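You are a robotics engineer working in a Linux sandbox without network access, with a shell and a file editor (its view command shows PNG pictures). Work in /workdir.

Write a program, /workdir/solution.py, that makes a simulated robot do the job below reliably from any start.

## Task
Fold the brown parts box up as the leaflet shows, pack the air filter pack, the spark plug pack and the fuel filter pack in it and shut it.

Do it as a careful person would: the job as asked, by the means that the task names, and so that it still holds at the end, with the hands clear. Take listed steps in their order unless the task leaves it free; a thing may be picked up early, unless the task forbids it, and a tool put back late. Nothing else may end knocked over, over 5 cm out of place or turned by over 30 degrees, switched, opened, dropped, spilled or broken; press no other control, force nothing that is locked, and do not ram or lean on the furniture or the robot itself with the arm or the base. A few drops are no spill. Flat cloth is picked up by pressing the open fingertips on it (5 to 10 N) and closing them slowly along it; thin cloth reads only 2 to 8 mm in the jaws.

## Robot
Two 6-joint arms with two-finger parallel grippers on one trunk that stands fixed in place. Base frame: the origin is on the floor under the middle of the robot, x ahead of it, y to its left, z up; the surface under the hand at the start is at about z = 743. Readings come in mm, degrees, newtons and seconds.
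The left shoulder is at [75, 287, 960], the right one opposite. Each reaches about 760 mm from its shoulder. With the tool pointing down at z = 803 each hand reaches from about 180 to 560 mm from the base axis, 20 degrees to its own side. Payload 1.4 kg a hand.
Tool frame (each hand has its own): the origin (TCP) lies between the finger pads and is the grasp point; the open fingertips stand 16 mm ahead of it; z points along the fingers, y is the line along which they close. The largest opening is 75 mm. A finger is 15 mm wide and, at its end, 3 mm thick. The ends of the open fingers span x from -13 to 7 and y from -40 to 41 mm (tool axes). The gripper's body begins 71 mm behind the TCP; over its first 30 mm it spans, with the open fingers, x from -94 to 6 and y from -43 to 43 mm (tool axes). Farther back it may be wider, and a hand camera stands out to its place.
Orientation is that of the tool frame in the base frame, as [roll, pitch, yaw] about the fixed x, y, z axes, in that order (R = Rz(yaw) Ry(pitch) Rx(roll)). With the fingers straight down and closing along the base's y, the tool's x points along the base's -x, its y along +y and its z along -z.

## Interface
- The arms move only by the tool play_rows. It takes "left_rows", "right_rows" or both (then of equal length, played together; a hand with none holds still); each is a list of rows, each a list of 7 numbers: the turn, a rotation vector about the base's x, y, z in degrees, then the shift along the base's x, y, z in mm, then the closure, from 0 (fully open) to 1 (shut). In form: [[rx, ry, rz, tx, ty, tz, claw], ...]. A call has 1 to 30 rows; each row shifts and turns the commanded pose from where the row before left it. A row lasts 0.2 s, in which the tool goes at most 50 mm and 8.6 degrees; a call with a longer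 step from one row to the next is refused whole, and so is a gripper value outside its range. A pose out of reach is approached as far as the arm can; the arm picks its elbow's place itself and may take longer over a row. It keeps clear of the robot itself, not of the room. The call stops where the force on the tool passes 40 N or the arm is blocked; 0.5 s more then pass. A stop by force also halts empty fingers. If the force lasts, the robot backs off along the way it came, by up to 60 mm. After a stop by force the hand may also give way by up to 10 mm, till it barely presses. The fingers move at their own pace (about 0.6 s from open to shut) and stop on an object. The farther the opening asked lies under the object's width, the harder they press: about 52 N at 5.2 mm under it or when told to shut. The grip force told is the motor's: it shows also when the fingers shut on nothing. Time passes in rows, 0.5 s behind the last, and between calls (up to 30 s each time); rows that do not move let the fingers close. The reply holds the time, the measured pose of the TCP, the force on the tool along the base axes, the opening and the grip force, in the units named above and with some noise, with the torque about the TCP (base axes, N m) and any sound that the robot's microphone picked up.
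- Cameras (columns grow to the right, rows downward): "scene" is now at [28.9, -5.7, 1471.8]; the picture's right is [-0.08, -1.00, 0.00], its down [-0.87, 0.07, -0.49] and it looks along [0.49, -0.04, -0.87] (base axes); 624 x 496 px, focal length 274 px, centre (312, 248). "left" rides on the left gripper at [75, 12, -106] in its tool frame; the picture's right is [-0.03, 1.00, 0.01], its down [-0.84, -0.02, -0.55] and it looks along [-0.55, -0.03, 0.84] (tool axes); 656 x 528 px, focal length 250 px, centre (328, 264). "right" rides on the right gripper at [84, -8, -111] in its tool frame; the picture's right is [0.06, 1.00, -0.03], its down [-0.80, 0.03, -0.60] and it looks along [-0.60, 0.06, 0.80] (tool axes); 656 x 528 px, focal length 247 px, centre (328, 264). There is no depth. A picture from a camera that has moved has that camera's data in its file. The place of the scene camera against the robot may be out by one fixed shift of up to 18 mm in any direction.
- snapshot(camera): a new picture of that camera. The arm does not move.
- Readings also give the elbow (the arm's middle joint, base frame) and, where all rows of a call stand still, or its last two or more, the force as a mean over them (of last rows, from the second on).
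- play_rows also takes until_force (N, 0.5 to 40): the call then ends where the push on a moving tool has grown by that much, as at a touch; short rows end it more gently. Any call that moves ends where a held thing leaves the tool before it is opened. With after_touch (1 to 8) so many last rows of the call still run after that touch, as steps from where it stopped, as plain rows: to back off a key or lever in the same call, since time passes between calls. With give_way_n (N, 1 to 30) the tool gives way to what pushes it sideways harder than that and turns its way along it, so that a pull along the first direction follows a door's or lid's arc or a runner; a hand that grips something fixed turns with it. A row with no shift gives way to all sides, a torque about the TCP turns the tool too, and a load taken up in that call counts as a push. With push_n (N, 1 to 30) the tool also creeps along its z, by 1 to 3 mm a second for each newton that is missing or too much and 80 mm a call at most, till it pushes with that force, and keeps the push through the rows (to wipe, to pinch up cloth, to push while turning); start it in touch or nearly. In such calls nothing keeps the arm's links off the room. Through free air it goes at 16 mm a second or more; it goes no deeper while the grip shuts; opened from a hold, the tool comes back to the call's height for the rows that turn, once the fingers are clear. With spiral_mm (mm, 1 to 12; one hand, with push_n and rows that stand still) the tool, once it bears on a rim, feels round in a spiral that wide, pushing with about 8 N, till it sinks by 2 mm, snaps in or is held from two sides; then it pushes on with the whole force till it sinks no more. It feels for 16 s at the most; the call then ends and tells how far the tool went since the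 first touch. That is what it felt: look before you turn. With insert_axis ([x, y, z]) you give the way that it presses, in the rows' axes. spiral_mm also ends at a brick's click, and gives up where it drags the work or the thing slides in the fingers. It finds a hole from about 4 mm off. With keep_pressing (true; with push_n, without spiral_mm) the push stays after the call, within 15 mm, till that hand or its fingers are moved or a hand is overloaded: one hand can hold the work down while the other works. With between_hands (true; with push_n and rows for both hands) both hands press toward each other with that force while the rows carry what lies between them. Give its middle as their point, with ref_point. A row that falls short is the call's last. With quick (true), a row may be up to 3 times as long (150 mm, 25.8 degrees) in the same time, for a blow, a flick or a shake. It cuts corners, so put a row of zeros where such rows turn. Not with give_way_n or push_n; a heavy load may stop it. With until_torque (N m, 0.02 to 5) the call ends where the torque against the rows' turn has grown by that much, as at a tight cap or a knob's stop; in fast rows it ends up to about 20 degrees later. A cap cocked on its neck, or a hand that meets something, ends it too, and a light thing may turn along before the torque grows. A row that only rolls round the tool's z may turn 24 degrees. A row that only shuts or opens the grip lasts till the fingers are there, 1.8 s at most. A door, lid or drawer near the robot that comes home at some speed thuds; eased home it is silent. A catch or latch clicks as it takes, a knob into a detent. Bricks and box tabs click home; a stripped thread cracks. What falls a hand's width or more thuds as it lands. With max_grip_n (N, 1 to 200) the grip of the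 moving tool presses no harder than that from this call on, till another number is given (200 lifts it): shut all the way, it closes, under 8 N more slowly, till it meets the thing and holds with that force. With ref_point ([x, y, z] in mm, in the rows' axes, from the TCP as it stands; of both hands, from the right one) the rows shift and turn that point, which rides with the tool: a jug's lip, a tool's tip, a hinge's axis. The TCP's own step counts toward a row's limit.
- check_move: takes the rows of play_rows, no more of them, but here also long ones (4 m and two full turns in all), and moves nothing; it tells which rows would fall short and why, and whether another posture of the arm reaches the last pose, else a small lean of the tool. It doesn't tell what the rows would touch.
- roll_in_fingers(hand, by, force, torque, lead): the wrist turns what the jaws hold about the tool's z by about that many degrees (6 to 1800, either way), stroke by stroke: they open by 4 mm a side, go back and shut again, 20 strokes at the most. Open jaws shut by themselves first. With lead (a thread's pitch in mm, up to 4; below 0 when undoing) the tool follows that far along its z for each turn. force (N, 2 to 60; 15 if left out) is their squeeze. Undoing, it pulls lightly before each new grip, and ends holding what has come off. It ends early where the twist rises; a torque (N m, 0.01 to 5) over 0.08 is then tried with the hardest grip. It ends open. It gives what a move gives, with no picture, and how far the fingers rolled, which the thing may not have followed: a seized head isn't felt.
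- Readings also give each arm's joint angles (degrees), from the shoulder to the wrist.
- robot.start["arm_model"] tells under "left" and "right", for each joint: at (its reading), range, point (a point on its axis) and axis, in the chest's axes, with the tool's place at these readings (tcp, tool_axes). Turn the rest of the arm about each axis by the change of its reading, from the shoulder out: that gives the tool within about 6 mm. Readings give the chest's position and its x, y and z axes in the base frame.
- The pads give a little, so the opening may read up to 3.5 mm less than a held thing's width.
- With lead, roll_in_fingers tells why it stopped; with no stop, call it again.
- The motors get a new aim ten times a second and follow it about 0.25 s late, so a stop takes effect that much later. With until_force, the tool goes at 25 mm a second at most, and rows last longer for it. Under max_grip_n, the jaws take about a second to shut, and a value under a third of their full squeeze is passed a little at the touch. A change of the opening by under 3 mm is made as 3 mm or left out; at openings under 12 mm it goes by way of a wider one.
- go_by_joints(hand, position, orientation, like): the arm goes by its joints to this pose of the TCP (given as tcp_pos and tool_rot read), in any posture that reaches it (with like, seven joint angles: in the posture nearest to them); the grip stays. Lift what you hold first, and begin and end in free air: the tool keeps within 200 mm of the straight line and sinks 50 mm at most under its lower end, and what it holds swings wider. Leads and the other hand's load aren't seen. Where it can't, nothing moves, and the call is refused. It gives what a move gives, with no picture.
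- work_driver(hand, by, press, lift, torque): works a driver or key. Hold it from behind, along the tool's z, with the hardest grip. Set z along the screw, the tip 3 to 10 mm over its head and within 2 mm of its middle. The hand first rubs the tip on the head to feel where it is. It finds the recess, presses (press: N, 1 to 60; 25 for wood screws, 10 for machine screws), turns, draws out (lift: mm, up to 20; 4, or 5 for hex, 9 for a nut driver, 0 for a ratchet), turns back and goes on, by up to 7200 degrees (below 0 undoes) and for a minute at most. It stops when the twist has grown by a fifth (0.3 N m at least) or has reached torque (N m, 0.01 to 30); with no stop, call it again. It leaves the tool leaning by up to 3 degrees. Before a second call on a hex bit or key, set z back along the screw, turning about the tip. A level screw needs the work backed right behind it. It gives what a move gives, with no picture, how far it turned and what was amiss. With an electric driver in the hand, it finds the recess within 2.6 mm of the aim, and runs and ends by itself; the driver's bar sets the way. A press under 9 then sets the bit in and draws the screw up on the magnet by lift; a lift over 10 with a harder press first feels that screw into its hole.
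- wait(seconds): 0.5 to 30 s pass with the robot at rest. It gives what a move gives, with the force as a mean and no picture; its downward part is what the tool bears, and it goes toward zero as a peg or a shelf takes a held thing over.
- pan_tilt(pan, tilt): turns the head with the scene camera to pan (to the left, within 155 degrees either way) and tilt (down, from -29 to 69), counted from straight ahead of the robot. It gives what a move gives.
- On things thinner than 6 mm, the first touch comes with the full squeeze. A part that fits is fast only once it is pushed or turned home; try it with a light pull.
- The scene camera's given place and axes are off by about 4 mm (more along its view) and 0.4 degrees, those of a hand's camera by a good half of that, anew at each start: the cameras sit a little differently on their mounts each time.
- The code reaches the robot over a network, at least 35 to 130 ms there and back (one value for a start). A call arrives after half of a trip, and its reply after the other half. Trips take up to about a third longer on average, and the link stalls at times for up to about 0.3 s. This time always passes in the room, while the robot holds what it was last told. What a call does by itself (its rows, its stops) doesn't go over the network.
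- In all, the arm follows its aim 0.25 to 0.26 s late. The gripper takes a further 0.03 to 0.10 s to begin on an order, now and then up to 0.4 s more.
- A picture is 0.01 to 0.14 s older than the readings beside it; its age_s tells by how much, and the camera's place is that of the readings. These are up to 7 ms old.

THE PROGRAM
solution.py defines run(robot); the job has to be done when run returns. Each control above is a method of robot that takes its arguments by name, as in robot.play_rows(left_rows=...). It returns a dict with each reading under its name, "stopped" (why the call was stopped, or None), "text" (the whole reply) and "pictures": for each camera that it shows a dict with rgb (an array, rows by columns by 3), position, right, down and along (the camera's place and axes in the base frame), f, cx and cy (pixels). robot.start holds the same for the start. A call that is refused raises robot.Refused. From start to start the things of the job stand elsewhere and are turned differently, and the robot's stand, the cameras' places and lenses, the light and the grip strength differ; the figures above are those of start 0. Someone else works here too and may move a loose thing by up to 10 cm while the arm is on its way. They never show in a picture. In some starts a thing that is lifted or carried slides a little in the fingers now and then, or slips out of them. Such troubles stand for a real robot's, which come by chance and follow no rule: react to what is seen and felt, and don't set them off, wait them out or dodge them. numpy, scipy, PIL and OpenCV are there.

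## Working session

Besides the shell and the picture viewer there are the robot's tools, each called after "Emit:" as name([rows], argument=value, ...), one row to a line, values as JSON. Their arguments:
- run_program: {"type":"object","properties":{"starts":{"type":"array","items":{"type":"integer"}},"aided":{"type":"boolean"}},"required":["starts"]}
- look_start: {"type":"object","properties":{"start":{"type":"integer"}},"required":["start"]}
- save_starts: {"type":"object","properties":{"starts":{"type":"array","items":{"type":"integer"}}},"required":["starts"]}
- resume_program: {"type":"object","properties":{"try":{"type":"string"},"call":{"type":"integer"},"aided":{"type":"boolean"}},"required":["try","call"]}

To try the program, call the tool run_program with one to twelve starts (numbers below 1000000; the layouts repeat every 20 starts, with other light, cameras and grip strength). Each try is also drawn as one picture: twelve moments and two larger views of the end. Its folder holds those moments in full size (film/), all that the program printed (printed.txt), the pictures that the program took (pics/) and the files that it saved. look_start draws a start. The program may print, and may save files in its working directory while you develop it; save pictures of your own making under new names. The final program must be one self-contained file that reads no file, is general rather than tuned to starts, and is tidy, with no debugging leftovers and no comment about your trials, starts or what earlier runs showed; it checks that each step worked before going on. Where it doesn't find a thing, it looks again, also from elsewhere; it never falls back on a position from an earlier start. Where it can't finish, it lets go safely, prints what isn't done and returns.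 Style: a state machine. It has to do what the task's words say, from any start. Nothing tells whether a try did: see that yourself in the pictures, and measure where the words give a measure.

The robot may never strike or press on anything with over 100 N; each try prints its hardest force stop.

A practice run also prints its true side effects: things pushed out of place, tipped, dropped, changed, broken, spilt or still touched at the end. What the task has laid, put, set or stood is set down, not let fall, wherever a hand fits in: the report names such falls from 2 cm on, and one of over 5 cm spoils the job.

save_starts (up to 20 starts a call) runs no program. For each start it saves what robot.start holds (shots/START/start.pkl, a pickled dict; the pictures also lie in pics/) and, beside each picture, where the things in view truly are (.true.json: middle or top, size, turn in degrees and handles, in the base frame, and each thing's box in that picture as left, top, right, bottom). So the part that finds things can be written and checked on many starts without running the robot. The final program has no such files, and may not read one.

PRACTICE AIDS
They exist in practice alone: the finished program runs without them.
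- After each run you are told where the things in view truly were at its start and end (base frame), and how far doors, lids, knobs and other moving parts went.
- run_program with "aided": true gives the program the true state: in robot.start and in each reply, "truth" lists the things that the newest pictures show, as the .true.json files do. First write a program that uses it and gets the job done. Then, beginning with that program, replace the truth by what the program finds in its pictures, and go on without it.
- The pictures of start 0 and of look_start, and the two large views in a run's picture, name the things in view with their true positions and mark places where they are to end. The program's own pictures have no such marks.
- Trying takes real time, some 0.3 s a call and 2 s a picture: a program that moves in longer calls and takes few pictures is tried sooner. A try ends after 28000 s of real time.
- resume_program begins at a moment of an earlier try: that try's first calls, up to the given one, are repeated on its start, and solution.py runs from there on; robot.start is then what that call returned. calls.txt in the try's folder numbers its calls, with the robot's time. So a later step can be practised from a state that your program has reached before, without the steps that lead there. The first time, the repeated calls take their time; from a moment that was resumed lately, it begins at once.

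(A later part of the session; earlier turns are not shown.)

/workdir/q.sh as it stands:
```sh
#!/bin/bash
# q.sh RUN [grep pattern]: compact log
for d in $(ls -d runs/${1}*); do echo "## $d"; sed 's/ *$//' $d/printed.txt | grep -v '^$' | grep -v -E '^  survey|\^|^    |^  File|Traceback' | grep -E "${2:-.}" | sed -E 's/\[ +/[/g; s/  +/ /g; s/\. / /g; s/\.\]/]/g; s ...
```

Emit:
run_program(starts=[28,26,22,17,4], aided=true)

```text
start 28: the program ran to its end; ended at 1302 s after 903 calls; force stops 0; side effects: kit box inner is still touched; kit box flap is still touched; picture: runs/058_start28/film.png
truly, at the start (base frame, mm): brown parts box middle [339.0, 13.0, 736.0], turned 162.0 degrees; air filter pack middle [488.0, 267.0, 745.0], turned -165.0 degrees; brown parts box inside top [338.0, 11.0, 737.0], turned 162.0 degrees; spark plug pack middle [465.0, -252.0, 747.0], turned 88.0 degrees; fuel filter pack middle [428.0, -394.0, 747.0], turned -31.0 degrees; brown parts box front wall middle [373.0, 116.0, 736.0], turned to -0.0 degrees (shut 90.0, open 0.0); brown parts box wall top middle [382.0, 144.0, 736.0], turned to -0.0 degrees (shut 90.0, open 0.0); brown parts box right side middle [222.0, 51.0, 736.0], turned to 0.0 degrees (shut 90.0, open 0.0); brown parts box right front ear middle [256.0, 154.0, 736.0], turned to -0.0 degrees (shut 90.0, open 0.0); brown parts box inner wall middle [391.0, 172.0, 736.0], turned to -0.0 degrees (shut 90.0, open 0.0); brown parts box back wall middle [305.0, -90.0, 736.0], turned to -0.0 degrees (shut 90.0, open 0.0); brown parts box left side middle [456.0, -26.0, 736.0], turned to 0.0 degrees (shut 90.0, open 0.0); brown parts box left front ear middle [489.0, 76.0, 736.0], turned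 to -0.0 degrees (shut 90.0, open 0.0); brown parts box right back ear middle [188.0, -51.0, 736.0], turned to 0.0 degrees (shut 90.0, open 0.0); brown parts box lid middle [272.0, -188.0, 736.0], turned to 0.0 degrees (shut 90.0, open 0.0); brown parts box left lid wing middle [378.0, -226.0, 736.0], turned to 0.0 degrees (shut 90.0, open 0.0)
truly, at the end (base frame, mm): brown parts box middle [249.0, 339.0, 901.0], turned -179.0 degrees; brown parts box wall top middle [247.0, 410.0, 964.0], turned to 91.6 degrees (shut 90.0, open 0.0); brown parts box front wall middle [247.0, 417.0, 939.0], turned to 89.4 degrees (shut 90.0, open 0.0); brown parts box inner wall middle [247.0, 410.0, 938.0], turned to 87.6 degrees (shut 90.0, open 0.0); brown parts box lid flap middle [247.0, 399.0, 935.0], turned to 102.6 degrees (shut 90.0, open 0.0); brown parts box right front ear middle [180.0, 413.0, 937.0], turned to 89.6 degrees (shut 90.0, open 0.0); brown parts box lid middle [248.0, 326.0, 950.0], turned to 94.5 degrees (shut 90.0, open 0.0); brown parts box left side middle [345.0, 337.0, 930.0], turned to 89.7 degrees (shut 90.0, open 0.0); brown parts box right lid wing middle [159.0, 330.0, 929.0], turned to 97.8 degrees (shut 90.0, open 0.0); brown parts box right side middle [152.0, 335.0, 926.0], turned to 90.0 degrees (shut 90.0, open 0.0); brown parts box back wall middle [249.0, 254.0, 917.0], turned to 87.6 degrees (shut 90.0, open 0.0)
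truly, parts that move: brown parts box front wall turns from 90 (shut) to 0 (open) degrees: -0 at the start, -0.1 to 90.5 on the way, 89.4 at the end; brown parts box wall top turns from 90 (shut) to 0 (open) degrees: -0 at the start, -0 to 97 on the way, 91.6 at the end; brown parts box right side turns from 90 (shut) to 0 (open) degrees: 0 at the start, 0 to 157.9 on the way, 90 at the end; brown parts box right front ear turns from 90 (shut) to 0 (open) degrees: -0 at the start, -67.1 to 161.3 on the way, 89.6 at the end; brown parts box inner wall turns from 90 (shut) to 0 (open) degrees: -0 at the start, -0 to 110.3 on the way, 87.6 at the end; brown parts box back wall turns from 90 (shut) to 0 (open) degrees: -0 at the start, -0.1 to 90.5 on the way, 87.6 at the end; brown parts box left side turns from 90 (shut) to 0 (open) degrees: 0 at the start, 0 to 146.9 on the way, 89.7 at the end; brown parts box left front ear turns from 90 (shut) to 0 (open) degrees: -0 at the start, -27.9 to 161.5 on the way, 89.6 at the end

start 26: the program ran to its end; ended at 775 s after 567 calls; force stops 0; side effects: none; picture: runs/058_start26/film.png
truly, at the start (base frame, mm): brown parts box middle [304.0, 97.0, 742.0], turned 20.0 degrees; air filter pack middle [562.0, -67.0, 751.0], turned 31.0 degrees; brown parts box inside top [303.0, 99.0, 743.0], turned 20.0 degrees; spark plug pack middle [396.0, -152.0, 752.0], turned 156.0 degrees; fuel filter pack middle [63.0, 497.0, 753.0], turned -66.0 degrees; brown parts box left front ear middle [226.0, -47.0, 742.0], turned to -0.0 degrees (shut 90.0, open 0.0); brown parts box front wall middle [341.0, -5.0, 742.0], turned to -0.0 degrees (shut 90.0, open 0.0); brown parts box lid middle [230.0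, 295.0, 742.0], turned to 0.0 degrees (shut 90.0, open 0.0); brown parts box back wall middle [266.0, 199.0, 742.0], turned to -0.0 degrees (shut 90.0, open 0.0); brown parts box wall top middle [352.0, -33.0, 742.0], turned to -0.0 degrees (shut 90.0, open 0.0); brown parts box right lid wing middle [335.0, 337.0, 742.0], turned to 0.0 degrees (shut 90.0, open 0.0); brown parts box right back ear middle [382.0, 241.0, 742.0], turned to 0.0 degrees (shut 90.0, open 0.0); brown parts box inner wall middle [362.0, -60.0, 742.0], turned to -0.0 degrees (shut 90.0, open 0.0); brown parts box left side middle [188.0, 54.0, 742.0], turned to 0.0 degrees (shut 90.0, open 0.0); brown parts box lid flap middle [196.0, 387.0, 742.0], turned to 0.0 degrees (shut 90.0, open 0.0); brown parts box left lid wing middle [124.0, 259.0, 742.0], turned to 0.0 degrees (shut 90.0, open 0.0)
truly, at the end (base frame, mm): brown parts box middle [394.0, -90.0, 742.0], turned -3.0 degrees; air filter pack middle [516.0, -387.0, 751.0], turned 0.0 degrees; brown parts box inside top [394.0, -88.0, 743.0], turned -3.0 degrees; spark plug pack middle [547.0, -463.0, 752.0], turned 180.0 degrees; fuel filter pack middle [63.0, 497.0, 753.0], turned -66.0 degrees; brown parts box back wall middle [400.0, 18.0, 742.0], turned to -0.0 degrees (shut 90.0, open 0.0); brown parts box left back ear middle [331.0, -7.0, 769.0], turned to 88.3 degrees (shut 90.0, open 0.0); brown parts box right back ear middle [467.0, -14.0, 770.0], turned to 87.6 degrees (shut 90.0, open 0.0); brown parts box left side middle [297.0, -84.0, 768.0], turned to 89.0 degrees (shut 90.0, open 0.0); brown parts box right side middle [492.0, -95.0, 768.0], turned to 86.3 degrees (shut 90.0, open 0.0); brown parts box lid middle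 [406.0, 121.0, 742.0], turned to 0.0 degrees (shut 90.0, open 0.0); brown parts box left front ear middle [322.0, -166.0, 769.0], turned to 86.2 degrees (shut 90.0, open 0.0); brown parts box left lid wing middle [294.0, 131.0, 742.0], turned to 0.0 degrees (shut 90.0, open 0.0); brown parts box right lid wing middle [518.0, 118.0, 742.0], turned to 0.1 degrees (shut 90.0, open 0.0); brown parts box front wall middle [388.0, -198.0, 742.0], turned to 1.0 degrees (shut 90.0, open 0.0); brown parts box right front ear middle [489.0, -202.0, 768.0], turned to -4.8 degrees (shut 90.0, open 0.0)
truly, parts that move: brown parts box left front ear turns from 90 (shut) to 0 (open) degrees: -0 at the start, -69.2 to 159.9 on the way, 86.2 at the end; brown parts box front wall turns from 90 (shut) to 0 (open) degrees: -0 at the start, -0.6 to 1.2 on the way, 1 at the end; brown parts box lid turns from 90 (shut) to 0 (open) degrees: 0 at the start, -0.1 to 0.1 on the way, 0 at the end; brown parts box back wall turns from 90 (shut) to 0 (open) degrees: -0 at the start, -0.1 to 0.6 on the way, -0 at the end; brown parts box wall top turns from 90 (shut) to 0 (open) degrees: -0 at the start, -0 to 16.6 on the way, 1.3 at the end; brown parts box right lid wing turns from 90 (shut) to 0 (open) degrees: 0 at the start, 0 to 0.1 on the way, 0.1 at the end; brown parts box right back ear turns from 90 (shut) to 0 (open) degrees: 0 at the start, -30 to 163.2 on the way, 87.6 at the end; brown parts box inner wall turns from 90 (shut) to 0 (open) degrees: -0 at the start, -0 to 34 on the way, 11.9 at the end

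start 22: the program ran to its end; ended at 753 s after 563 calls; force stops 1, the hardest at 50 N; side effects: none; picture: runs/058_start22/film.png
truly, at the start (base frame, mm): brown parts box middle [278.0, 39.0, 735.0], turned 13.0 degrees; air filter pack middle [335.0, 443.0, 745.0], turned -150.0 degrees; brown parts box inside top [278.0, 41.0, 737.0], turned 13.0 degrees; spark plug pack middle [331.0, -286.0, 746.0], turned 20.0 degrees; fuel filter pack middle [225.0, -218.0, 746.0], turned 167.0 degrees; brown parts box inner wall middle [315.0, -124.0, 735.0], turned to -0.0 degrees (shut 90.0, open 0.0); brown parts box wall top middle [308.0, -96.0, 735.0], turned to -0.0 degrees (shut 90.0, open 0.0); brown parts box right back ear middle [375.0, 171.0, 735.0], turned to 0.0 degrees (shut 90.0, open 0.0); brown parts box front wall middle [302.0, -66.0, 735.0], turned to -0.0 degrees (shut 90.0, open 0.0); brown parts box right lid wing middle [342.0, 273.0, 735.0], turned to 0.0 degrees (shut 90.0, open 0.0); brown parts box back wall middle [255.0, 145.0, 735.0], turned to -0.0 degrees (shut 90.0, open 0.0); brown parts box right side middle [399.0, 66.0, 735.0], turned to 0.0 degrees (shut 90.0, open 0.0); brown parts box left front ear middle [182.0, -92.0, 735.0], turned to -0.0 degrees (shut 90.0, open 0.0); brown parts box right front ear middle [422.0, -39.0, 735.0], turned to -0.0 degrees (shut 90.0, open 0.0); brown parts box lid middle [232.0, 245.0, 735.0], turned to 0.0 degrees (shut 90.0, open 0.0); brown parts box left side middle [158.0, 12.0, 735.0], turned to 0.0 degrees (shut 90.0, open 0.0)
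truly, at the end (base frame, mm): brown parts box middle [379.0, -18.0, 735.0], turned -4.0 degrees; air filter pack middle [335.0, 443.0, 745.0], turned -150.0 degrees; brown parts box inside top [379.0, -16.0, 737.0], turned -4.0 degrees; spark plug pack middle [389.0, -372.0, 746.0], turned 0.0 degrees; fuel filter pack middle [379.0, -432.0, 746.0], turned 180.0 degrees; brown parts box lid flap middle [402.0, 291.0, 735.0], turned to 0.0 degrees (shut 90.0, open 0.0); brown parts box left lid wing middle [283.0, 205.0, 735.0], turned to 0.0 degrees (shut 90.0, open 0.0); brown parts box lid middle [395.0, 193.0, 735.0], turned to 0.0 degrees (shut 90.0, open 0.0); brown parts box inner wall middle [368.0, -160.0, 778.0], turned to 6.6 degrees (shut 90.0, open 0.0); brown parts box wall top middle [368.0, -152.0, 750.0], turned to 54.8 degrees (shut 90.0, open 0.0); brown parts box left back ear middle [317.0, 67.0, 763.0], turned to 88.1 degrees (shut 90.0, open 0.0); brown parts box right lid wing middle [507.0, 188.0, 735.0], turned to 0.1 degrees (shut 90.0, open 0.0); brown parts box left front ear middle [304.0, -93.0, 763.0], turned to 84.8 degrees (shut 90.0, open 0.0); brown parts box front wall middle [371.0, -125.0, 741.0], turned to 12.6 degrees (shut 90.0, open 0.0); brown parts box back wall middle [387.0, 90.0, 735.0], turned to -0.0 degrees (shut 90.0, open 0.0); brown parts box right back ear middle [455.0, 57.0, 765.0], turned to 86.6 degrees (shut 90.0, open 0.0)
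truly, parts that move: brown parts box inner wall turns from 90 (shut) to 0 (open) degrees: -0 at the start, -0.5 to 18.4 on the way, 6.6 at the end; brown parts box wall top turns from 90 (shut) to 0 (open) degrees: -0 at the start, -0 to 96.6 on the way, 54.8 at the end; brown parts box right back ear turns from 90 (shut) to 0 (open) degrees: 0 at the start, -22.1 to 166.9 on the way, 86.6 at the end; brown parts box front wall turns from 90 (shut) to 0 (open) degrees: -0 at the start, -0.1 to 91 on the way, 12.6 at the end; brown parts box right lid wing turns from 90 (shut) to 0 (open) degrees: 0 at the start, 0 to 0.1 on the way, 0.1 at the end; brown parts box back wall turns from 90 (shut) to 0 (open) degrees: -0 at the start, -0 to -0 on the way, -0 at the end; brown parts box right side turns from 90 (shut) to 0 (open) degrees: 0 at the start, 0 to 144.4 on the way, 84.4 at the end; brown parts box left front ear turns from 90 (shut) to 0 (open) degrees: -0 at the start, -56.2 to 159.5 on the way, 84.8 at the end

start 17: the program ran to its end; ended at 354 s after 216 calls; force stops 0; side effects: none; picture: runs/058_start17/film.png
truly, at the start (base frame, mm): brown parts box middle [505.0, 17.0, 745.0], turned 53.0 degrees; air filter pack middle [387.0, -386.0, 754.0], turned 50.0 degrees; brown parts box inside top [504.0, 18.0, 747.0], turned 53.0 degrees; spark plug pack middle [574.0, -274.0, 756.0], turned 158.0 degrees; fuel filter pack middle [582.0, 317.0, 755.0], turned 85.0 degrees; brown parts box left lid wing middle [266.0, 57.0, 745.0], turned to 0.0 degrees (shut 90.0, open 0.0); brown parts box lid middle [336.0, 144.0, 745.0], turned to -0.0 degrees (shut 90.0, open 0.0); brown parts box lid flap middle [258.0, 204.0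, 745.0], turned to -0.0 degrees (shut 90.0, open 0.0); brown parts box left back ear middle [345.0, -16.0, 745.0], turned to 0.0 degrees (shut 90.0, open 0.0); brown parts box left side middle [431.0, -81.0, 745.0], turned to 0.0 degrees (shut 90.0, open 0.0); brown parts box back wall middle [418.0, 82.0, 745.0], turned to -0.0 degrees (shut 90.0, open 0.0); brown parts box right lid wing middle [401.0, 236.0, 745.0], turned to 0.0 degrees (shut 90.0, open 0.0); brown parts box left front ear middle [517.0, -146.0, 745.0], turned to -0.0 degrees (shut 90.0, open 0.0); brown parts box right back ear middle [493.0, 180.0, 745.0], turned to 0.0 degrees (shut 90.0, open 0.0); brown parts box front wall middle [591.0, -48.0, 745.0], turned to -0.0 degrees (shut 90.0, open 0.0); brown parts box right side middle [579.0, 116.0, 745.0], turned to -0.0 degrees (shut 90.0, open 0.0)
truly, at the end (base frame, mm): brown parts box middle [436.0, -75.0, 745.0], turned 13.0 degrees; air filter pack middle [387.0, -386.0, 754.0], turned 50.0 degrees; brown parts box inside top [436.0, -74.0, 747.0], turned 13.0 degrees; spark plug pack middle [462.0, -409.0, 756.0], turned -135.0 degrees; fuel filter pack middle [385.0, 384.0, 755.0], turned 1.0 degrees; brown parts box lid middle [388.0, 130.0, 745.0], turned to -0.0 degrees (shut 90.0, open 0.0); brown parts box left side middle [316.0, -104.0, 745.0], turned to 0.0 degrees (shut 90.0, open 0.0); brown parts box lid flap middle [365.0, 226.0, 745.0], turned to 0.0 degrees (shut 90.0, open 0.0); brown parts box left front ear middle [341.0, -208.0, 745.0], turned to 0.1 degrees (shut 90.0, open 0.0); brown parts box front wall middle [461.0, -181.0, 745.0], turned to 0.0 degrees (shut 90.0, open 0.0); brown parts box right lid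 wing middle [496.0, 159.0, 745.0], turned to 0.1 degrees (shut 90.0, open 0.0); brown parts box wall top middle [468.0, -210.0, 745.0], turned to -0.0 degrees (shut 90.0, open 0.0); brown parts box back wall middle [411.0, 30.0, 745.0], turned to 0.0 degrees (shut 90.0, open 0.0); brown parts box left lid wing middle [278.0, 108.0, 745.0], turned to 0.0 degrees (shut 90.0, open 0.0); brown parts box inner wall middle [475.0, -238.0, 745.0], turned to -0.0 degrees (shut 90.0, open 0.0); brown parts box left back ear middle [292.0, 1.0, 745.0], turned to 0.0 degrees (shut 90.0, open 0.0)
truly, parts that move: brown parts box left lid wing turns from 90 (shut) to 0 (open) degrees: 0 at the start, 0 to 0 on the way, 0 at the end; brown parts box lid turns from 90 (shut) to 0 (open) degrees: -0 at the start, -0 to -0 on the way, -0 at the end; brown parts box lid flap turns from 90 (shut) to 0 (open) degrees: -0 at the start, -0 to -0 on the way, 0 at the end; brown parts box left back ear turns from 90 (shut) to 0 (open) degrees: 0 at the start, 0 to 0 on the way, 0 at the end; brown parts box left side turns from 90 (shut) to 0 (open) degrees: 0 at the start, 0 to 0 on the way, 0 at the end; brown parts box back wall turns from 90 (shut) to 0 (open) degrees: -0 at the start, -0 to -0 on the way, 0 at the end; brown parts box right lid wing turns from 90 (shut) to 0 (open) degrees: 0 at the start, 0 to 0.1 on the way, 0.1 at the end; brown parts box left front ear turns from 90 (shut) to 0 (open) degrees: -0 at the start, -0 to 0.1 on the way, 0.1 at the end

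start 4: the program ran to its end; ended at 279 s after 173 calls; force stops 0; side effects: none; picture: runs/058_start4/film.png
truly, at the start (base frame, mm): brown parts box middle [421.0, -79.0, 742.0], turned 13.0 degrees; air filter pack middle [380.0, -391.0, 752.0], turned -23.0 degrees; brown parts box inside top [420.0, -77.0, 743.0], turned 13.0 degrees; spark plug pack middle [639.0, -272.0, 753.0], turned -82.0 degrees; fuel filter pack middle [442.0, 336.0, 752.0], turned -56.0 degrees; brown parts box left front ear middle [324.0, -210.0, 742.0], turned to -0.0 degrees (shut 90.0, open 0.0); brown parts box left back ear middle [277.0, 0.0, 742.0], turned to 0.0 degrees (shut 90.0, open 0.0); brown parts box left lid wing middle [264.0, 106.0, 742.0], turned to 0.0 degrees (shut 90.0, open 0.0); brown parts box left side middle [301.0, -105.0, 742.0], turned to 0.0 degrees (shut 90.0, open 0.0); brown parts box front wall middle [444.0, -184.0, 742.0], turned to -0.0 degrees (shut 90.0, open 0.0); brown parts box wall top middle [451.0, -213.0, 742.0], turned to -0.0 degrees (shut 90.0, open 0.0); brown parts box inner wall middle [457.0, -242.0, 742.0], turned to -0.0 degrees (shut 90.0, open 0.0); brown parts box back wall middle [397.0, 27.0, 742.0], turned to -0.0 degrees (shut 90.0, open 0.0); brown parts box lid middle [375.0, 128.0, 742.0], turned to 0.0 degrees (shut 90.0, open 0.0); brown parts box lid flap middle [353.0, 224.0, 742.0], turned to 0.0 degrees (shut 90.0, open 0.0); brown parts box right front ear middle [564.0, -157.0, 742.0], turned to -0.0 degrees (shut 90.0, open 0.0)
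truly, at the end (base frame, mm): brown parts box middle [400.0, -83.0, 742.0], turned 7.0 degrees; air filter pack middle [380.0, -391.0, 752.0], turned -23.0 degrees; brown parts box inside top [400.0, -82.0, 744.0], turned 7.0 degrees; spark plug pack middle [639.0, -272.0, 753.0], turned -82.0 degrees; fuel filter pack middle [442.0, 336.0, 752.0], turned -56.0 degrees; brown parts box lid middle [373.0, 126.0, 742.0], turned to -0.0 degrees (shut 90.0, open 0.0); brown parts box front wall middle [414.0, -191.0, 742.0], turned to 0.0 degrees (shut 90.0, open 0.0); brown parts box lid flap middle [360.0, 224.0, 742.0], turned to 0.0 degrees (shut 90.0, open 0.0); brown parts box wall top middle [418.0, -220.0, 742.0], turned to 0.0 degrees (shut 90.0, open 0.0); brown parts box left side middle [278.0, -99.0, 742.0], turned to 0.0 degrees (shut 90.0, open 0.0); brown parts box right lid wing middle [484.0, 144.0, 742.0], turned to 0.0 degrees (shut 90.0, open 0.0); brown parts box left front ear middle [292.0, -206.0, 742.0], turned to 0.0 degrees (shut 90.0, open 0.0); brown parts box left lid wing middle [261.0, 115.0, 742.0], turned to 0.0 degrees (shut 90.0, open 0.0); brown parts box back wall middle [386.0, 24.0, 742.0], turned to 0.0 degrees (shut 90.0, open 0.0); brown parts box inner wall middle [421.0, -250.0, 742.0], turned to 0.0 degrees (shut 90.0, open 0.0); brown parts box right side middle [522.0, -68.0, 742.0], turned to 0.0 degrees (shut 90.0, open 0.0)
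truly, parts that move: brown parts box left front ear turns from 90 (shut) to 0 (open) degrees: -0 at the start, -0 to -0 on the way, 0 at the end; brown parts box left back ear turns from 90 (shut) to 0 (open) degrees: 0 at the start, 0 to 0 on the way, 0 at the end; brown parts box left lid wing turns from 90 (shut) to 0 (open) degrees: 0 at the start, 0 to 0 on the way, 0 at the end; brown parts box left side turns from 90 (shut) to 0 (open) degrees: 0 at the start, 0 to 0 on the way, 0 at the end; brown parts box front wall turns from 90 (shut) to 0 (open) degrees: -0 at the start, -0 to -0 on the way, 0 at the end; brown parts box wall top turns from 90 (shut) to 0 (open) degrees: -0 at the start, -0 to -0 on the way, 0 at the end; brown parts box inner wall turns from 90 (shut) to 0 (open) degrees: -0 at the start, -0 to -0 on the way, 0 at the end; brown parts box back wall turns from 90 (shut) to 0 (open) degrees: -0 at the start, -0 to -0 on the way, 0 at the end
```

```bash
cd /workdir && W=200 ./q.sh 058 '!!|FINAL|Error|While'
```

```text
## runs/058_start17
FINAL place wing-=0 lid=-0 flap=0 bear-=0 side-=0 back=0 wing+=0 fear-=0 bear+=0 front=0 side+=0 fear+=0 rim=-0 inner=-0
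## runs/058_start22
!! Trouble front 412 the finger has missed the front wall roll_front
!! Trouble lock 513 the finger has not met the top of the front wall
!! Trouble place 528 the holding finger does not rest on the card slide hold
!! Trouble place 543 the holding finger does not rest on the card slide hold
!! Trouble place 558 the holding finger does not rest on the card slide hold
FINAL place inner=7 rim=55 bear+=87 front=13 wing+=0 back=-0 side+=84 fear-=85 fear+=84 lid=0 side-=88 flap=0 wing-=0 bear-=88
## runs/058_start26
FINAL ears fear-=86 front=1 lid=0 back=-0 rim=1 wing+=0 bear+=88 inner=12 side-=89 flap=0 wing-=0 bear-=88 side+=86 fear+=-5
## runs/058_start28
!! Trouble pack 503 the fuel is not between the fingers box_pack move_pack pick
!! Trouble pack 525 the fuel has come down on something box_pack move_pack
!! Trouble back 853 the flap has slipped out of the fingers lift_lid
!! Trouble back 874 the flap has slipped out of the fingers lift_lid
!! Trouble back 895 the flap has slipped out of the fingers lift_lid
FINAL back front=89 rim=92 side-=90 fear-=90 inner=88 back=88 side+=90 fear+=90 bear-=90 lid=94 wing+=88 flap=103 wing-=98 bear+=90
## runs/058_start4
FINAL place fear-=0 bear-=0 wing-=0 side-=0 front=0 rim=0 inner=0 back=0 lid=-0 flap=0 fear+=0 wing+=0 bear+=0 side+=0
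```

```bash
cd /workdir; W=140 ./q.sh 058_start4 'off|slid|^T end|goal|hold|#' | head -18; W=140 ./q.sh 058_start17 'off|slid|^T end|goal|#' | head -20
```

```text
## runs/058_start4
 goal [390 -85] 0.0
T end n23 421 -79 742 13 0 d [5 -1 -0]
T end n24 421 -79 742 13 0 d [5 -1 -0]
 off 28 12
 slide 1.0 [(0, 220), (0, -45)]
 hold left [1.3 0.4 1.8] [-2 1.1 6.2]
 hold right [-0.2 -1.9 -1.5] [-1.2 -0.3 5.3]
 slid [7.7 -2.2 0 ] [-45.8 3.6 0 ] [55 -13 0] [-21.8 2.9 0 ] [5.5 -1.1 -2.7] [8.3 -0.4 0.8] [-7 -0.7 15.5] [1.8 0.5 2.7]
T end n40 417 -80 742 12 0 d [9 -0 -0]
 off 25 11
 slide 1.0 [(0, 220), (0, -45)]
 hold left [1.3 -0.2 1.6] [-2.3 0.4 8.1]
 hold right [-0.3 -2 -1.4] [-0.5 0 6.2]
 slid [8.1 -1.7 0 ] [-41 3.2 0 ] [55 -10.4 0 ] [-22.1 3.6 0 ] [6.2 -0.9 -2.6] [8.8 0 0.6] [-8 -0.8 13.6] [2.4 0.1 2.4]
T end n59 414 -80 742 11 0 d [8 -1 -0]
 off 23 10
 slide 1.0 [(0, 220), (0, -45)]
## runs/058_start17
 goal [395 -85] 0.0
T end n22 505 17 745 53 0 d [4 -7 1]
T end n44 505 17 745 53 0 d [4 -7 1]
T end n66 505 17 745 53 0 d [4 -7 1]
T end n67 505 17 745 53 0 d [4 -7 1]
 off 114 52
 slide 1.0 [(0, 220), (-60, -45)]
 slid [29.6 -54.6 -0 ] [-156.5 97.7 -0 ] [29.1 -55 0 ] [-15.4 12.6 0 ] [-4.2 4.7 -1 ] [8.6 -5.9 1.9] [-5.4 0.7 12.7] [1.2 0.2 1.2]
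T end n83 538 -14 745 44 0 d [-29 24 1]
 off 130 44
 slide 1.0 [(0, 220), (-60, -45)]
 slid [2.1 -7.2 0 ] [-164.3 109.5 0 ] [22.2 -53.8 0 ] [-13.9 11.7 0 ] [2.9 -5.4 -0.9] [7.9 -5.2 2.2] [-6.3 2.2 13.7] [2.6 1 1.2]
T end n102 521 -27 745 39 0 d [20 5 1]
 off 113 39
 slide 1.0 [(0, 220), (-60, -45)]
 slid [4.1 -7.1 0 ] [-148.4 90.4 0 ] [32.6 -47.8 0 ] [-13.7 15.2 0 ] [1.2 -1.3 -1 ] [8.1 -4.2 1.9] [-6.3 1.4 11.3] [2 0.1 3.7]
T end n121 505 -43 745 33 0 d [20 8 1]
 off 96 32
 slide 1.0 [(0, 220), (0, -45)]
```

```bash
cd /workdir && W=150 ./q.sh 058_start26 | sed -n '/== sides/,$p' | grep -v -E 'hold|^T end|locate (left|right) 0\.[7-9].*\{\}' | sed -E 's/ n[0-9]+ [0-9-]+ [0-9-]+ [0-9]+ [0-9-]+ [0-9]+ d//' | head -52
```

```text
== sides call 202 t 287.4
 pry 67.3 59.8 45 [-2.4 0.7 -6.9]
T [-5 -2 2] side+=47
T pry:side+ [-3 -3 2] side+=14
 pry 68.4 58.8 47 [-4.4 -1.5 -0.8]
T [-3 -2 2] side-=48
T pry:side- [-4 -2 2] side-=15
 locate right 0.93 151 [-2.2 0 0 ] {'side+': -6.0}
 17/2 26/2 35/2 42/3 54/4 68/4 84/4 92/3 103/4 121/4 136/4 138/3 140/5 141/7 146/8 148/10 151/11 153/12 155/13 157/14
T [-6 -2 2] bear+=-30 side+=148 fear+=-30
 locate right 0.52 104 [0.1 -0.4 0.1] {}
 judge right {'side+': 90}
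T fold_side:side+ [-7 -2 2] bear+=-12 side+=74 fear+=-12
 locate left 0.8 111 [3.9 0.2 -0 ] {'side-': -4.0}
 20/2 32/2 38/2 45/3 55/4 70/4 85/4 93/3 105/4 119/4 133/4 138/4 141/5 144/7 146/8 150/10 151/11 153/13 160/13
T [-3 -3 2] fear-=-69 side-=158 bear-=-69
 locate left 0.59 129 [2.9 -1.2 -0.1] {}
 judge left {'side-': 120}
T fold_side:side- [-0 -4 2] fear-=-33 side-=82 bear-=-33
== ears call 305 t 438.3
 locate left 0.75 187 [1.8 1.4 -0.2] {'side-': 5.0, 'bear-': 2.0}
 -22/1 -8/0 3/0 15/0 24/0 35/1 48/1 61/1 72/1 87/2 97/1 113/2 129/1 145/1 157/0 165/1
T [1 -2 2] bear-=165
 judge left {'bear-': 85}
T fold_ear:bear- [0 -3 2] side-=88 bear-=89
 locate left 0.69 210 [-1.6 -0.2 0.4] {'side+': 1.0, 'bear+': -1.0}
 -15/1 -5/0 7/0 18/1 29/1 41/1 51/1 67/2 78/1 90/2 109/2 123/1 141/1 155/0 161/0
T [-2 -3 2] bear+=163 side+=78
 judge left {'bear+': 85}
T fold_ear:bear+ [-2 -3 2] bear+=88 side+=86
== ears call 361 t 505.7
 locate right 0.52 134 [0.9 -1.8 0.1] {}
 locate right 0.5 135 [3.5 -0.8 0 ] {}
 pry 66.3 58.8 54 [-1.9 0.9 -2 ]
T [3 -3 2] rim=17 inner=34
 # 371 stopped in row 3 (right hand): the held thing left the tool; 
T pry:inner [1 -15 2] rim=1 inner=12
 locate right 0.76 235 [-0.5 7.5 -0.6] {'side-': 3.0, 'fear-': 2.0}
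 -26/1 -12/0 -1/0 13/0 25/0 36/0 49/1 65/0 78/0 93/0 109/0 124/0 137/0 150/0 156/0
T [0 -7 2] fear-=160 side-=82
 judge right {'fear-': 85}
T fold_ear:fear- [2 -4 2] fear-=86 side-=89
 locate right 0.86 217 [-3.8 2.6 -0.1] {'side+': -1.0, 'fear+': -5.0}
 -41/1 -28/1 -11/1 1/1 3/1 3/3 4/5 5/6
T [-2 -1 2] fear+=1
 judge right {'fear+': -5}
T fold_ear:fear+ [-3 -1 2] fear+=-6
== ears call 423 t 587.1
 locate right 0.87 213 [0.2 -0.1 0.2] {'side+': 0.0, 'fear+': -0.0}
 -40/1 -24/1 -7/1 1/0 2/1 4/3 5/5 7/6
T [-3 -1 2] fear+=1
 judge right {'fear+': -5}
```

```bash
cd /workdir && W=150 ./q.sh 058_start22 | sed -n '/pry:inner/,/== lock/p' | grep -v -E '^T end|locate (left|right) 0\.[7-9].*\{\}' | sed -E 's/ [0-9]+ d \[/ [/' | sed -n '1p;12,40p'
```

```text
T pry:inner n313 374 -62 735 -3 [7 -3 7] inner=3 rim=8
 judge right {'fear+': 80}
T fold_ear:fear+ n365 375 -63 735 -3 [6 3 7] side+=85 fear+=84
== ears call 368 t 494.5
== front call 369 t 494.5
 hold left [-0.2 5.1 -5 ] [-1.8 1.4 24.2]
 locate right 0.81 191 [3.1 -3 -0.4] {'inner': -13.0}
 11/1 18/1 24/0 28/0 33/1 39/1 44/1 50/1 56/1 64/1 71/1 78/0 85/0 90/0
T n392 375 -63 735 -3 [9 -0 7] inner=12 rim=21 front=75 fear+=87
 7/0 20/0 31/1 40/1 48/1 58/2 66/3 77/3 82/4 84/5 85/6 86/8 89/10 89/10
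 pinch 9.2 [-1.9 -71.8 49.3]
 pinch 0.0 [0.4 -72.9 50.9]
 pinch 0.0 [0.4 -72.9 50.9]
T n412 375 -63 735 -3 [9 -0 7] inner=7 rim=92 front=87 side+=89 fear-=89 fear+=90 side-=89
!! Trouble front 412 the finger has missed the front wall roll_front
T clear n421 375 -42 735 -3 [9 -21 7] rim=54 front=52 side+=85 fear-=86 fear+=84
 blank [389 -39 741.5 -2 ] 0.693539
 locate scene 0.63 324 [-6.1 0.6 -1.1] {}
 seek air [343.7 447 ] [94.2 56.4 21.9] 1.1 6
 seek spark [395.2 -368.7] [85.5 25.9 23.9] 0.9 4
 seek fuel [385 -427.4] [65.5 31.7 24.4] 1.6 9
== clear call 425 t 562.1
== place call 426 t 562.1
 blank [389 -39 741.5 -2 ] 0.6963552
 locate scene 0.63 324 [-5.9 0.6 -1.1] {}
 off 32 0
 slide 1.0 [(0, 220), (0, -45)]
 hold left [-0.8 0.7 -2.4] [2.6 -0.6 4.2]
 hold right [-1.6 -3.1 -1.5] [0 -0.6 4.1]
 slid [-1.6 -32 -2.6] [-1.4 -32 -2.6] [0.2 -32.8 0 ] [-2.7 -14.2 0 ] [1.4 8.6 -0.2] [1.4 12.6 -0.2] [-1.5 4.6 6.3] [-0.4 0.8 3.1]
```

```bash
cd /workdir && W=150 ./q.sh 058_start28 | sed -n '/== front/,$p' | grep -v -E 'hold|^T end|locate (left|right) 0\.[7-9].*\{\}' | sed -E 's/ [0-9]+ d \[/ [/' | awk '/== back/{c++} c<2' | grep -v -E 'pinch|blank|scene 0'; for r in 055_start9 055_start2 054; do ./q.sh $r | grep -B1 -m1 pinch | head -1; done
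```

```text
== front call 388 t 559.9
 locate left 0.73 181 [0.2 -1.3 -0 ] {'inner': -3.0}
 8/1 16/1 21/0 26/1 30/1 35/1 40/1 45/1 50/1 56/2 63/2 70/2 77/1 85/1 91/1
T n412 393 76 736 178 [5 -1 0] front=76 rim=12 inner=24
 14/1 28/0 39/0 48/0 59/1 68/1 81/2 94/2 96/2 100/3
T n428 393 76 736 178 [5 -1 0] front=90 rim=70 inner=110 side+=88 fear+=90
 latch 0 8.6 [0 -77.4 12.8] 0
 latch -6 9.2 [0.1 -77.8 12.6] 0
 # 431 heard: click, click
 latch -12 11.6 [-0.2 -78.1 12.3] 2
T latch_front n434 393 76 736 178 [5 -1 0] rim=80 inner=100
== lock call 439 t 626.6
 locate left 1.0 169 [0.7 -0.4 0.2] {}
 press [-2.4 -78.2 49.8]
T press_down:left n445 393 76 736 179 [6 -0 0] rim=90 inner=89
 locate left 1.0 176 [-0.5 -0.2 -0 ] {}
 judge left {'front': 100}
== pack call 448 t 638.5
 seek air [336.3 371.1] [95.3 56.6 21.9] 1.2 6
 sight air [336.5 376.5] [5.4 0.6] [92.8 55.9 21.9] 0.7
 pick left (0, 0, 0)
 width 55.0 55.934479547632016
 lack 3.1 55.0
 sight air [396.6 71.4] [22.3 0.4] [94.8 57.2 22 ] 0.5
 seek spark [430.1 -333.5] [85.3 25.9 23.9] 1.1 4
 sight spark [424.9 -335.5] [5.6 0.5] [80.9 25.6 23.7] 1.3
 pick right (180, 0, 0)
 width 24.0 25.551691548912007
 lack 6.1 24.0
 sight spark [342.7 84.5] [24.7 0.5] [84.2 25.8 23.9] 0.7
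 seek fuel [431.6 -397.2] [65.6 31.9 24.5] 1.4 10
 sight fuel [425.7 -399.4] [6.3 1.9] [64.7 31.7 24.3] 0.7
 pick right (180, 20, 0)
 width 0.0 31.705213990858642
!! Trouble pack 503 the fuel is not between the fingers box_pack move_pack pick
T clear n508 393 76 736 179 [5 -0 0]
T air f [392.0, 74.0, 748.0] 89.0 0 [94.0, 56.0, 22.0]
T spark [336.0, 81.0, 750.0] 88.0 0 [82.0, 25.0, 25.0]
T fuel [477.0, -449.0, 747.0] -32.0 0 [68.0, 33.0, 25.0]
== pack call 510 t 733.6
 seek fuel [481.7 -452.5] [65.6 31.9 24.5] 1.3 9
 sight fuel [474.7 -455.4] [7.6 2.9] [64.5 31.6 24.3] 0.6
 pick right (180, 20, 0)
 width 32.2 31.55362561857571
 lack 14.7 32.0
!! Trouble pack 525 the fuel has come down on something box_pack move_pack
T clear n537 393 76 736 179 [5 -2 0]
== pack call 539 t 780.4
 seek fuel [482.7 -453.1] [65.6 31.9 24.5] 1.4 10
 sight fuel [476.6 -456.6] [7.1 2.4] [64.9 31.7 24.3] 0.6
 pick right (180, 20, 0)
 width 32.2 31.74270835777093
 lack 6.0 32.2
 sight fuel [456.8 75.7] [24.8 20 ] [66.5 32.1 24.6] 0.4
T fuel [451.0, 74.0, 750.0] 89.0 0 [68.0, 33.0, 25.0]
== wings call 559 t 810.7
 pry 62.4 54.4 46 [3.6 -1.1 -3.8]
T n569 394 76 736 179 [4 -2 0] wing+=48
 pry 54.8 52.4 44 [5.9 -0.8 -4.4]
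T n574 394 76 736 179 [4 -2 0]
T pry:wing+ n578 394 76 736 179 [4 -2 0] wing+=23
 pry 73.0 55.6 55 [2.5 -3 -0.3]
T n586 393 76 736 178 [6 -1 0] wing-=8
T pry:wing- n590 393 75 736 178 [6 -0 0]
 pry 69.6 60.2 53 [3.8 -1.3 -0.6]
T n598 393 75 736 178 [6 1 0] flap=52
T pry:flap n602 393 79 736 178 [6 -3 0] flap=17
 locate right 0.81 208 [-2.8 -0.8 0.5] {'wing+': 1.0}
 9/2 17/3 25/3 34/4 47/5 64/5 81/4 86/4 91/5 105/6 121/6 135/5 149/5 162/5 176/5
T n626 393 79 736 178 [3 -3 0] wing+=172
 judge right {'wing+': 105}
T fold_lid_panel:wing+ n631 394 78 736 179 [1 -1 0] wing+=90
 locate right 0.86 214 [3.9 -1.5 -0.5] {'wing-': -11.0}
 13/2 22/2 27/3 33/4 39/5 45/6 59/7 98/7 123/6 144/4 162/3 172/2 173/2 173/3 173/4 173/4 173/5 173/5 173/6 173/7 174/7 174/8 174/8 174/9 174/9
T n666 393 78 736 179 [6 0 0] wing-=172
 judge right {'wing-': 15}
 judge right {'wing-': 120}
T fold_lid_panel:wing- n673 393 78 736 179 [9 -1 0] wing-=103
 locate right 0.42 186 [0.1 -0.9 -0.7] {'flap': -13.0}
 locate right 0.78 194 [-4.3 2.2 -0.4] {'flap': -9.0}
 25/2 31/1 40/2 48/2 58/3 72/4 84/3 100/4 114/3 123/3
T n693 393 78 736 179 [5 -3 0] flap=117
 locate right 0.58 238 [-0.3 1 0.1] {}
 judge right {'flap': 60}
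T fold_lid_panel:flap n698 393 78 736 179 [5 -4 0] flap=59
== wings call 699 t 1001.7
== back call 702 t 1007.9
 wall 8.8
 flap 2.8
 flap 2.8
T n711 394 77 736 179 [5 -0 0] fear-=90 lid=13 flap=49
 7/0 13/0 18/0 23/0 27/0 32/0 36/0 40/0 44/0 48/0 52/0 57/0 60/0 65/0 69/0 74/0 78/0 83/0 88/0 93/0 97/0
 19/2 25/1
T n739 394 77 736 179 [5 -0 0] back=90 lid=25 flap=59
T raise_back n741 394 77 736 179 [5 -0 0] lid=10
 judge left {'back': 45}
== shut call 744 t 1063.6
T n747 394 78 736 179 [4 -2 0] back=90 lid=56
 lag [-1.1 15 3.2]
T n760 393 75 736 -180 [5 1 0] back=85 lid=73 flap=109
T spark [336.0, 77.0, 750.0] 90.0 0 [82.0, 25.0, 25.0]
 lag [1.7 7.5 -2.6]
T n765 393 74 736 -180 [5 2 0] lid=81
T air f [392.0, 70.0, 748.0] 90.0 0 [94.0, 56.0, 22.0]
T n768 393 87 736 -179 [5 -11 0] flap=93
T air f [392.0, 83.0, 748.0] 91.0 0 [94.0, 56.0, 22.0]
T spark [336.0, 89.0, 750.0] 91.0 0 [82.0, 25.0, 25.0]
T fuel [451.0, 85.0, 750.0] 91.0 0 [68.0, 33.0, 25.0]
T swing_lid n771 393 87 736 -179 [5 -11 0]
 judge scene {'back': 16, 'lid': 10}
 2/1 15/1 27/1 38/1 46/1 54/2 62/3 73/3 81/4 93/4 102/5
 # 429 stopped in row 3 (right hand): the held thing left the tool; 
 6/1 19/1 30/1 40/1 49/1 59/2 69/2 78/3 86/3 94/4 99/5
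```

```bash
cd /workdir && ls runs/058_start28 | grep -v state | tr '\n' ' '; grep -E '^ *(525|553)\b' runs/058_start28/calls.txt | cut -c1-400; for r in 055_start8 055_start9 054 058_start26 058_start17; do ./q.sh $r 'lack|pick' | tr '\n' ' '; echo; done
```

```text
calls.txt film film.png pics printed.txt solution.py views.pkl 525 759.5 s play_rows
553 803.5 s play_rows
## runs/055_start8  pick left (0, 0, 0)  lack 0.0 55.3  pick right (0, 0, 0)  lack 1.6 24.1  pick left (0, 0, 0)  lack 2.5 55.4  pick right (0, 10, 0)  lack 5.2 24.3  pick right (180, 30, 0)  lack 5.3 32.5 
## runs/055_start9  pick right (180, 0, 0)  lack -0.4 58.9  pick right (0, 0, 0)  lack 1.0 33.2  pick right (180, 0, 0)  lack 2.1 59.1  pick left (180, 20, 0)  lack 2.2 24.3  pick right (180, 0, 0)  lack 1.8 33.2 
## runs/054_start21  pick right (0, 0, 0)  lack 2.6 55.8  pick right (180, 0, 0)  lack -0.2 27.4  pick left (0, 20, 0)  lack 4.0 30.4 
## runs/058_start26  pick right (0, 20, 0)  lack 0.4 53.8  pick right (180, 10, 0)  lack 0.4 25.0 
## runs/058_start17  pick right (180, 20, 0)  lack -0.1 26.4  pick left (0, 0, 8)  lack 0.6 30.4 
```

```bash
cd /workdir && cat > solution.py <<'E'
def run(robot):
    r=robot.snapshot(camera="right")
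    print(r["right_tcp_pos"],r["right_contact_force"],r["right_tool_rot"])
    for t in r["truth"]:
        if "pack" in t["name"]: print(t["name"],t["centre"],t["yaw"],t["tilt"])
E
```

```text
(no output)
```

Emit:
resume_program(try="058_start28", call=525, aided=true)

```text
start 28: the program crashed; ended at 760 s after 1 calls; force stops 0; side effects: kit fuel is still touched; picture: runs/059_start28/film.png
truly, at the start (base frame, mm): brown parts box middle [339.0, 13.0, 736.0], turned 162.0 degrees; air filter pack middle [488.0, 267.0, 745.0], turned -165.0 degrees; brown parts box inside top [338.0, 11.0, 737.0], turned 162.0 degrees; spark plug pack middle [465.0, -252.0, 747.0], turned 88.0 degrees; fuel filter pack middle [428.0, -394.0, 747.0], turned -31.0 degrees; brown parts box front wall middle [373.0, 116.0, 736.0], turned to -0.0 degrees (shut 90.0, open 0.0); brown parts box wall top middle [382.0, 144.0, 736.0], turned to -0.0 degrees (shut 90.0, open 0.0); brown parts box right side middle [222.0, 51.0, 736.0], turned to 0.0 degrees (shut 90.0, open 0.0); brown parts box right front ear middle [256.0, 154.0, 736.0], turned to -0.0 degrees (shut 90.0, open 0.0); brown parts box inner wall middle [391.0, 172.0, 736.0], turned to -0.0 degrees (shut 90.0, open 0.0); brown parts box back wall middle [305.0, -90.0, 736.0], turned to -0.0 degrees (shut 90.0, open 0.0); brown parts box left side middle [456.0, -26.0, 736.0], turned to 0.0 degrees (shut 90.0, open 0.0); brown parts box left front ear middle [489.0, 76.0, 736.0], turned to -0.0 degrees (shut 90.0, open 0.0); brown parts box right back ear middle [188.0, -51.0, 736.0], turned to 0.0 degrees (shut 90.0, open 0.0); brown parts box lid middle [272.0, -188.0, 736.0], turned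 to 0.0 degrees (shut 90.0, open 0.0); brown parts box left lid wing middle [378.0, -226.0, 736.0], turned to 0.0 degrees (shut 90.0, open 0.0)
truly, at the end (base frame, mm): brown parts box middle [393.0, 76.0, 736.0], turned 179.0 degrees; air filter pack middle [392.0, 74.0, 748.0], turned 89.0 degrees; brown parts box inside top [393.0, 74.0, 737.0], turned 179.0 degrees; spark plug pack middle [336.0, 81.0, 750.0], turned 88.0 degrees; fuel filter pack middle [450.0, 76.0, 751.0], turned 89.0 degrees; brown parts box left side middle [490.0, 73.0, 763.0], turned to 89.2 degrees (shut 90.0, open 0.0); brown parts box left back ear middle [459.0, -5.0, 763.0], turned to 88.0 degrees (shut 90.0, open 0.0); brown parts box left front ear middle [463.0, 153.0, 763.0], turned to 89.6 degrees (shut 90.0, open 0.0); brown parts box inner wall middle [395.0, 151.0, 763.0], turned to 89.0 degrees (shut 90.0, open 0.0); brown parts box wall top middle [395.0, 154.0, 789.0], turned to 90.2 degrees (shut 90.0, open 0.0); brown parts box front wall middle [395.0, 158.0, 763.0], turned to 89.5 degrees (shut 90.0, open 0.0); brown parts box back wall middle [390.0, -32.0, 736.0], turned to 0.0 degrees (shut 90.0, open 0.0); brown parts box right back ear middle [324.0, -1.0, 762.0], turned to 88.1 degrees (shut 90.0, open 0.0); brown parts box right front ear middle [328.0, 156.0, 762.0], turned to 89.6 degrees (shut 90.0, open 0.0); brown parts box right side middle [297.0, 78.0, 763.0], turned to 90.1 degrees (shut 90.0, open 0.0); brown parts box lid middle [388.0, -135.0, 736.0], turned to -0.0 degrees (shut 90.0, open 0.0)
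truly, parts that move: brown parts box front wall turns from 90 (shut) to 0 (open) degrees: -0 at the start, -0.1 to 90.5 on the way, 89.5 at the end; brown parts box wall top turns from 90 (shut) to 0 (open) degrees: -0 at the start, -0 to 97 on the way, 90.2 at the end; brown parts box right side turns from 90 (shut) to 0 (open) degrees: 0 at the start, 0 to 157.9 on the way, 90.1 at the end; brown parts box right front ear turns from 90 (shut) to 0 (open) degrees: -0 at the start, -67.1 to 161.3 on the way, 89.6 at the end; brown parts box inner wall turns from 90 (shut) to 0 (open) degrees: -0 at the start, -0 to 110.3 on the way, 89 at the end; brown parts box back wall turns from 90 (shut) to 0 (open) degrees: -0 at the start, -0.1 to 0.1 on the way, 0 at the end; brown parts box left side turns from 90 (shut) to 0 (open) degrees: 0 at the start, 0 to 146.9 on the way, 89.2 at the end; brown parts box left front ear turns from 90 (shut) to 0 (open) degrees: -0 at the start, -27.9 to 161.5 on the way, 89.6 at the end
Traceback (most recent call last):
  File "solution.py", line 3, in run
    print(r["right_tcp_pos"],r["right_contact_force"],r["right_tool_rot"])
          ~^^^^^^^^^^^^^^^^^
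KeyError: 'right_tcp_pos'
```

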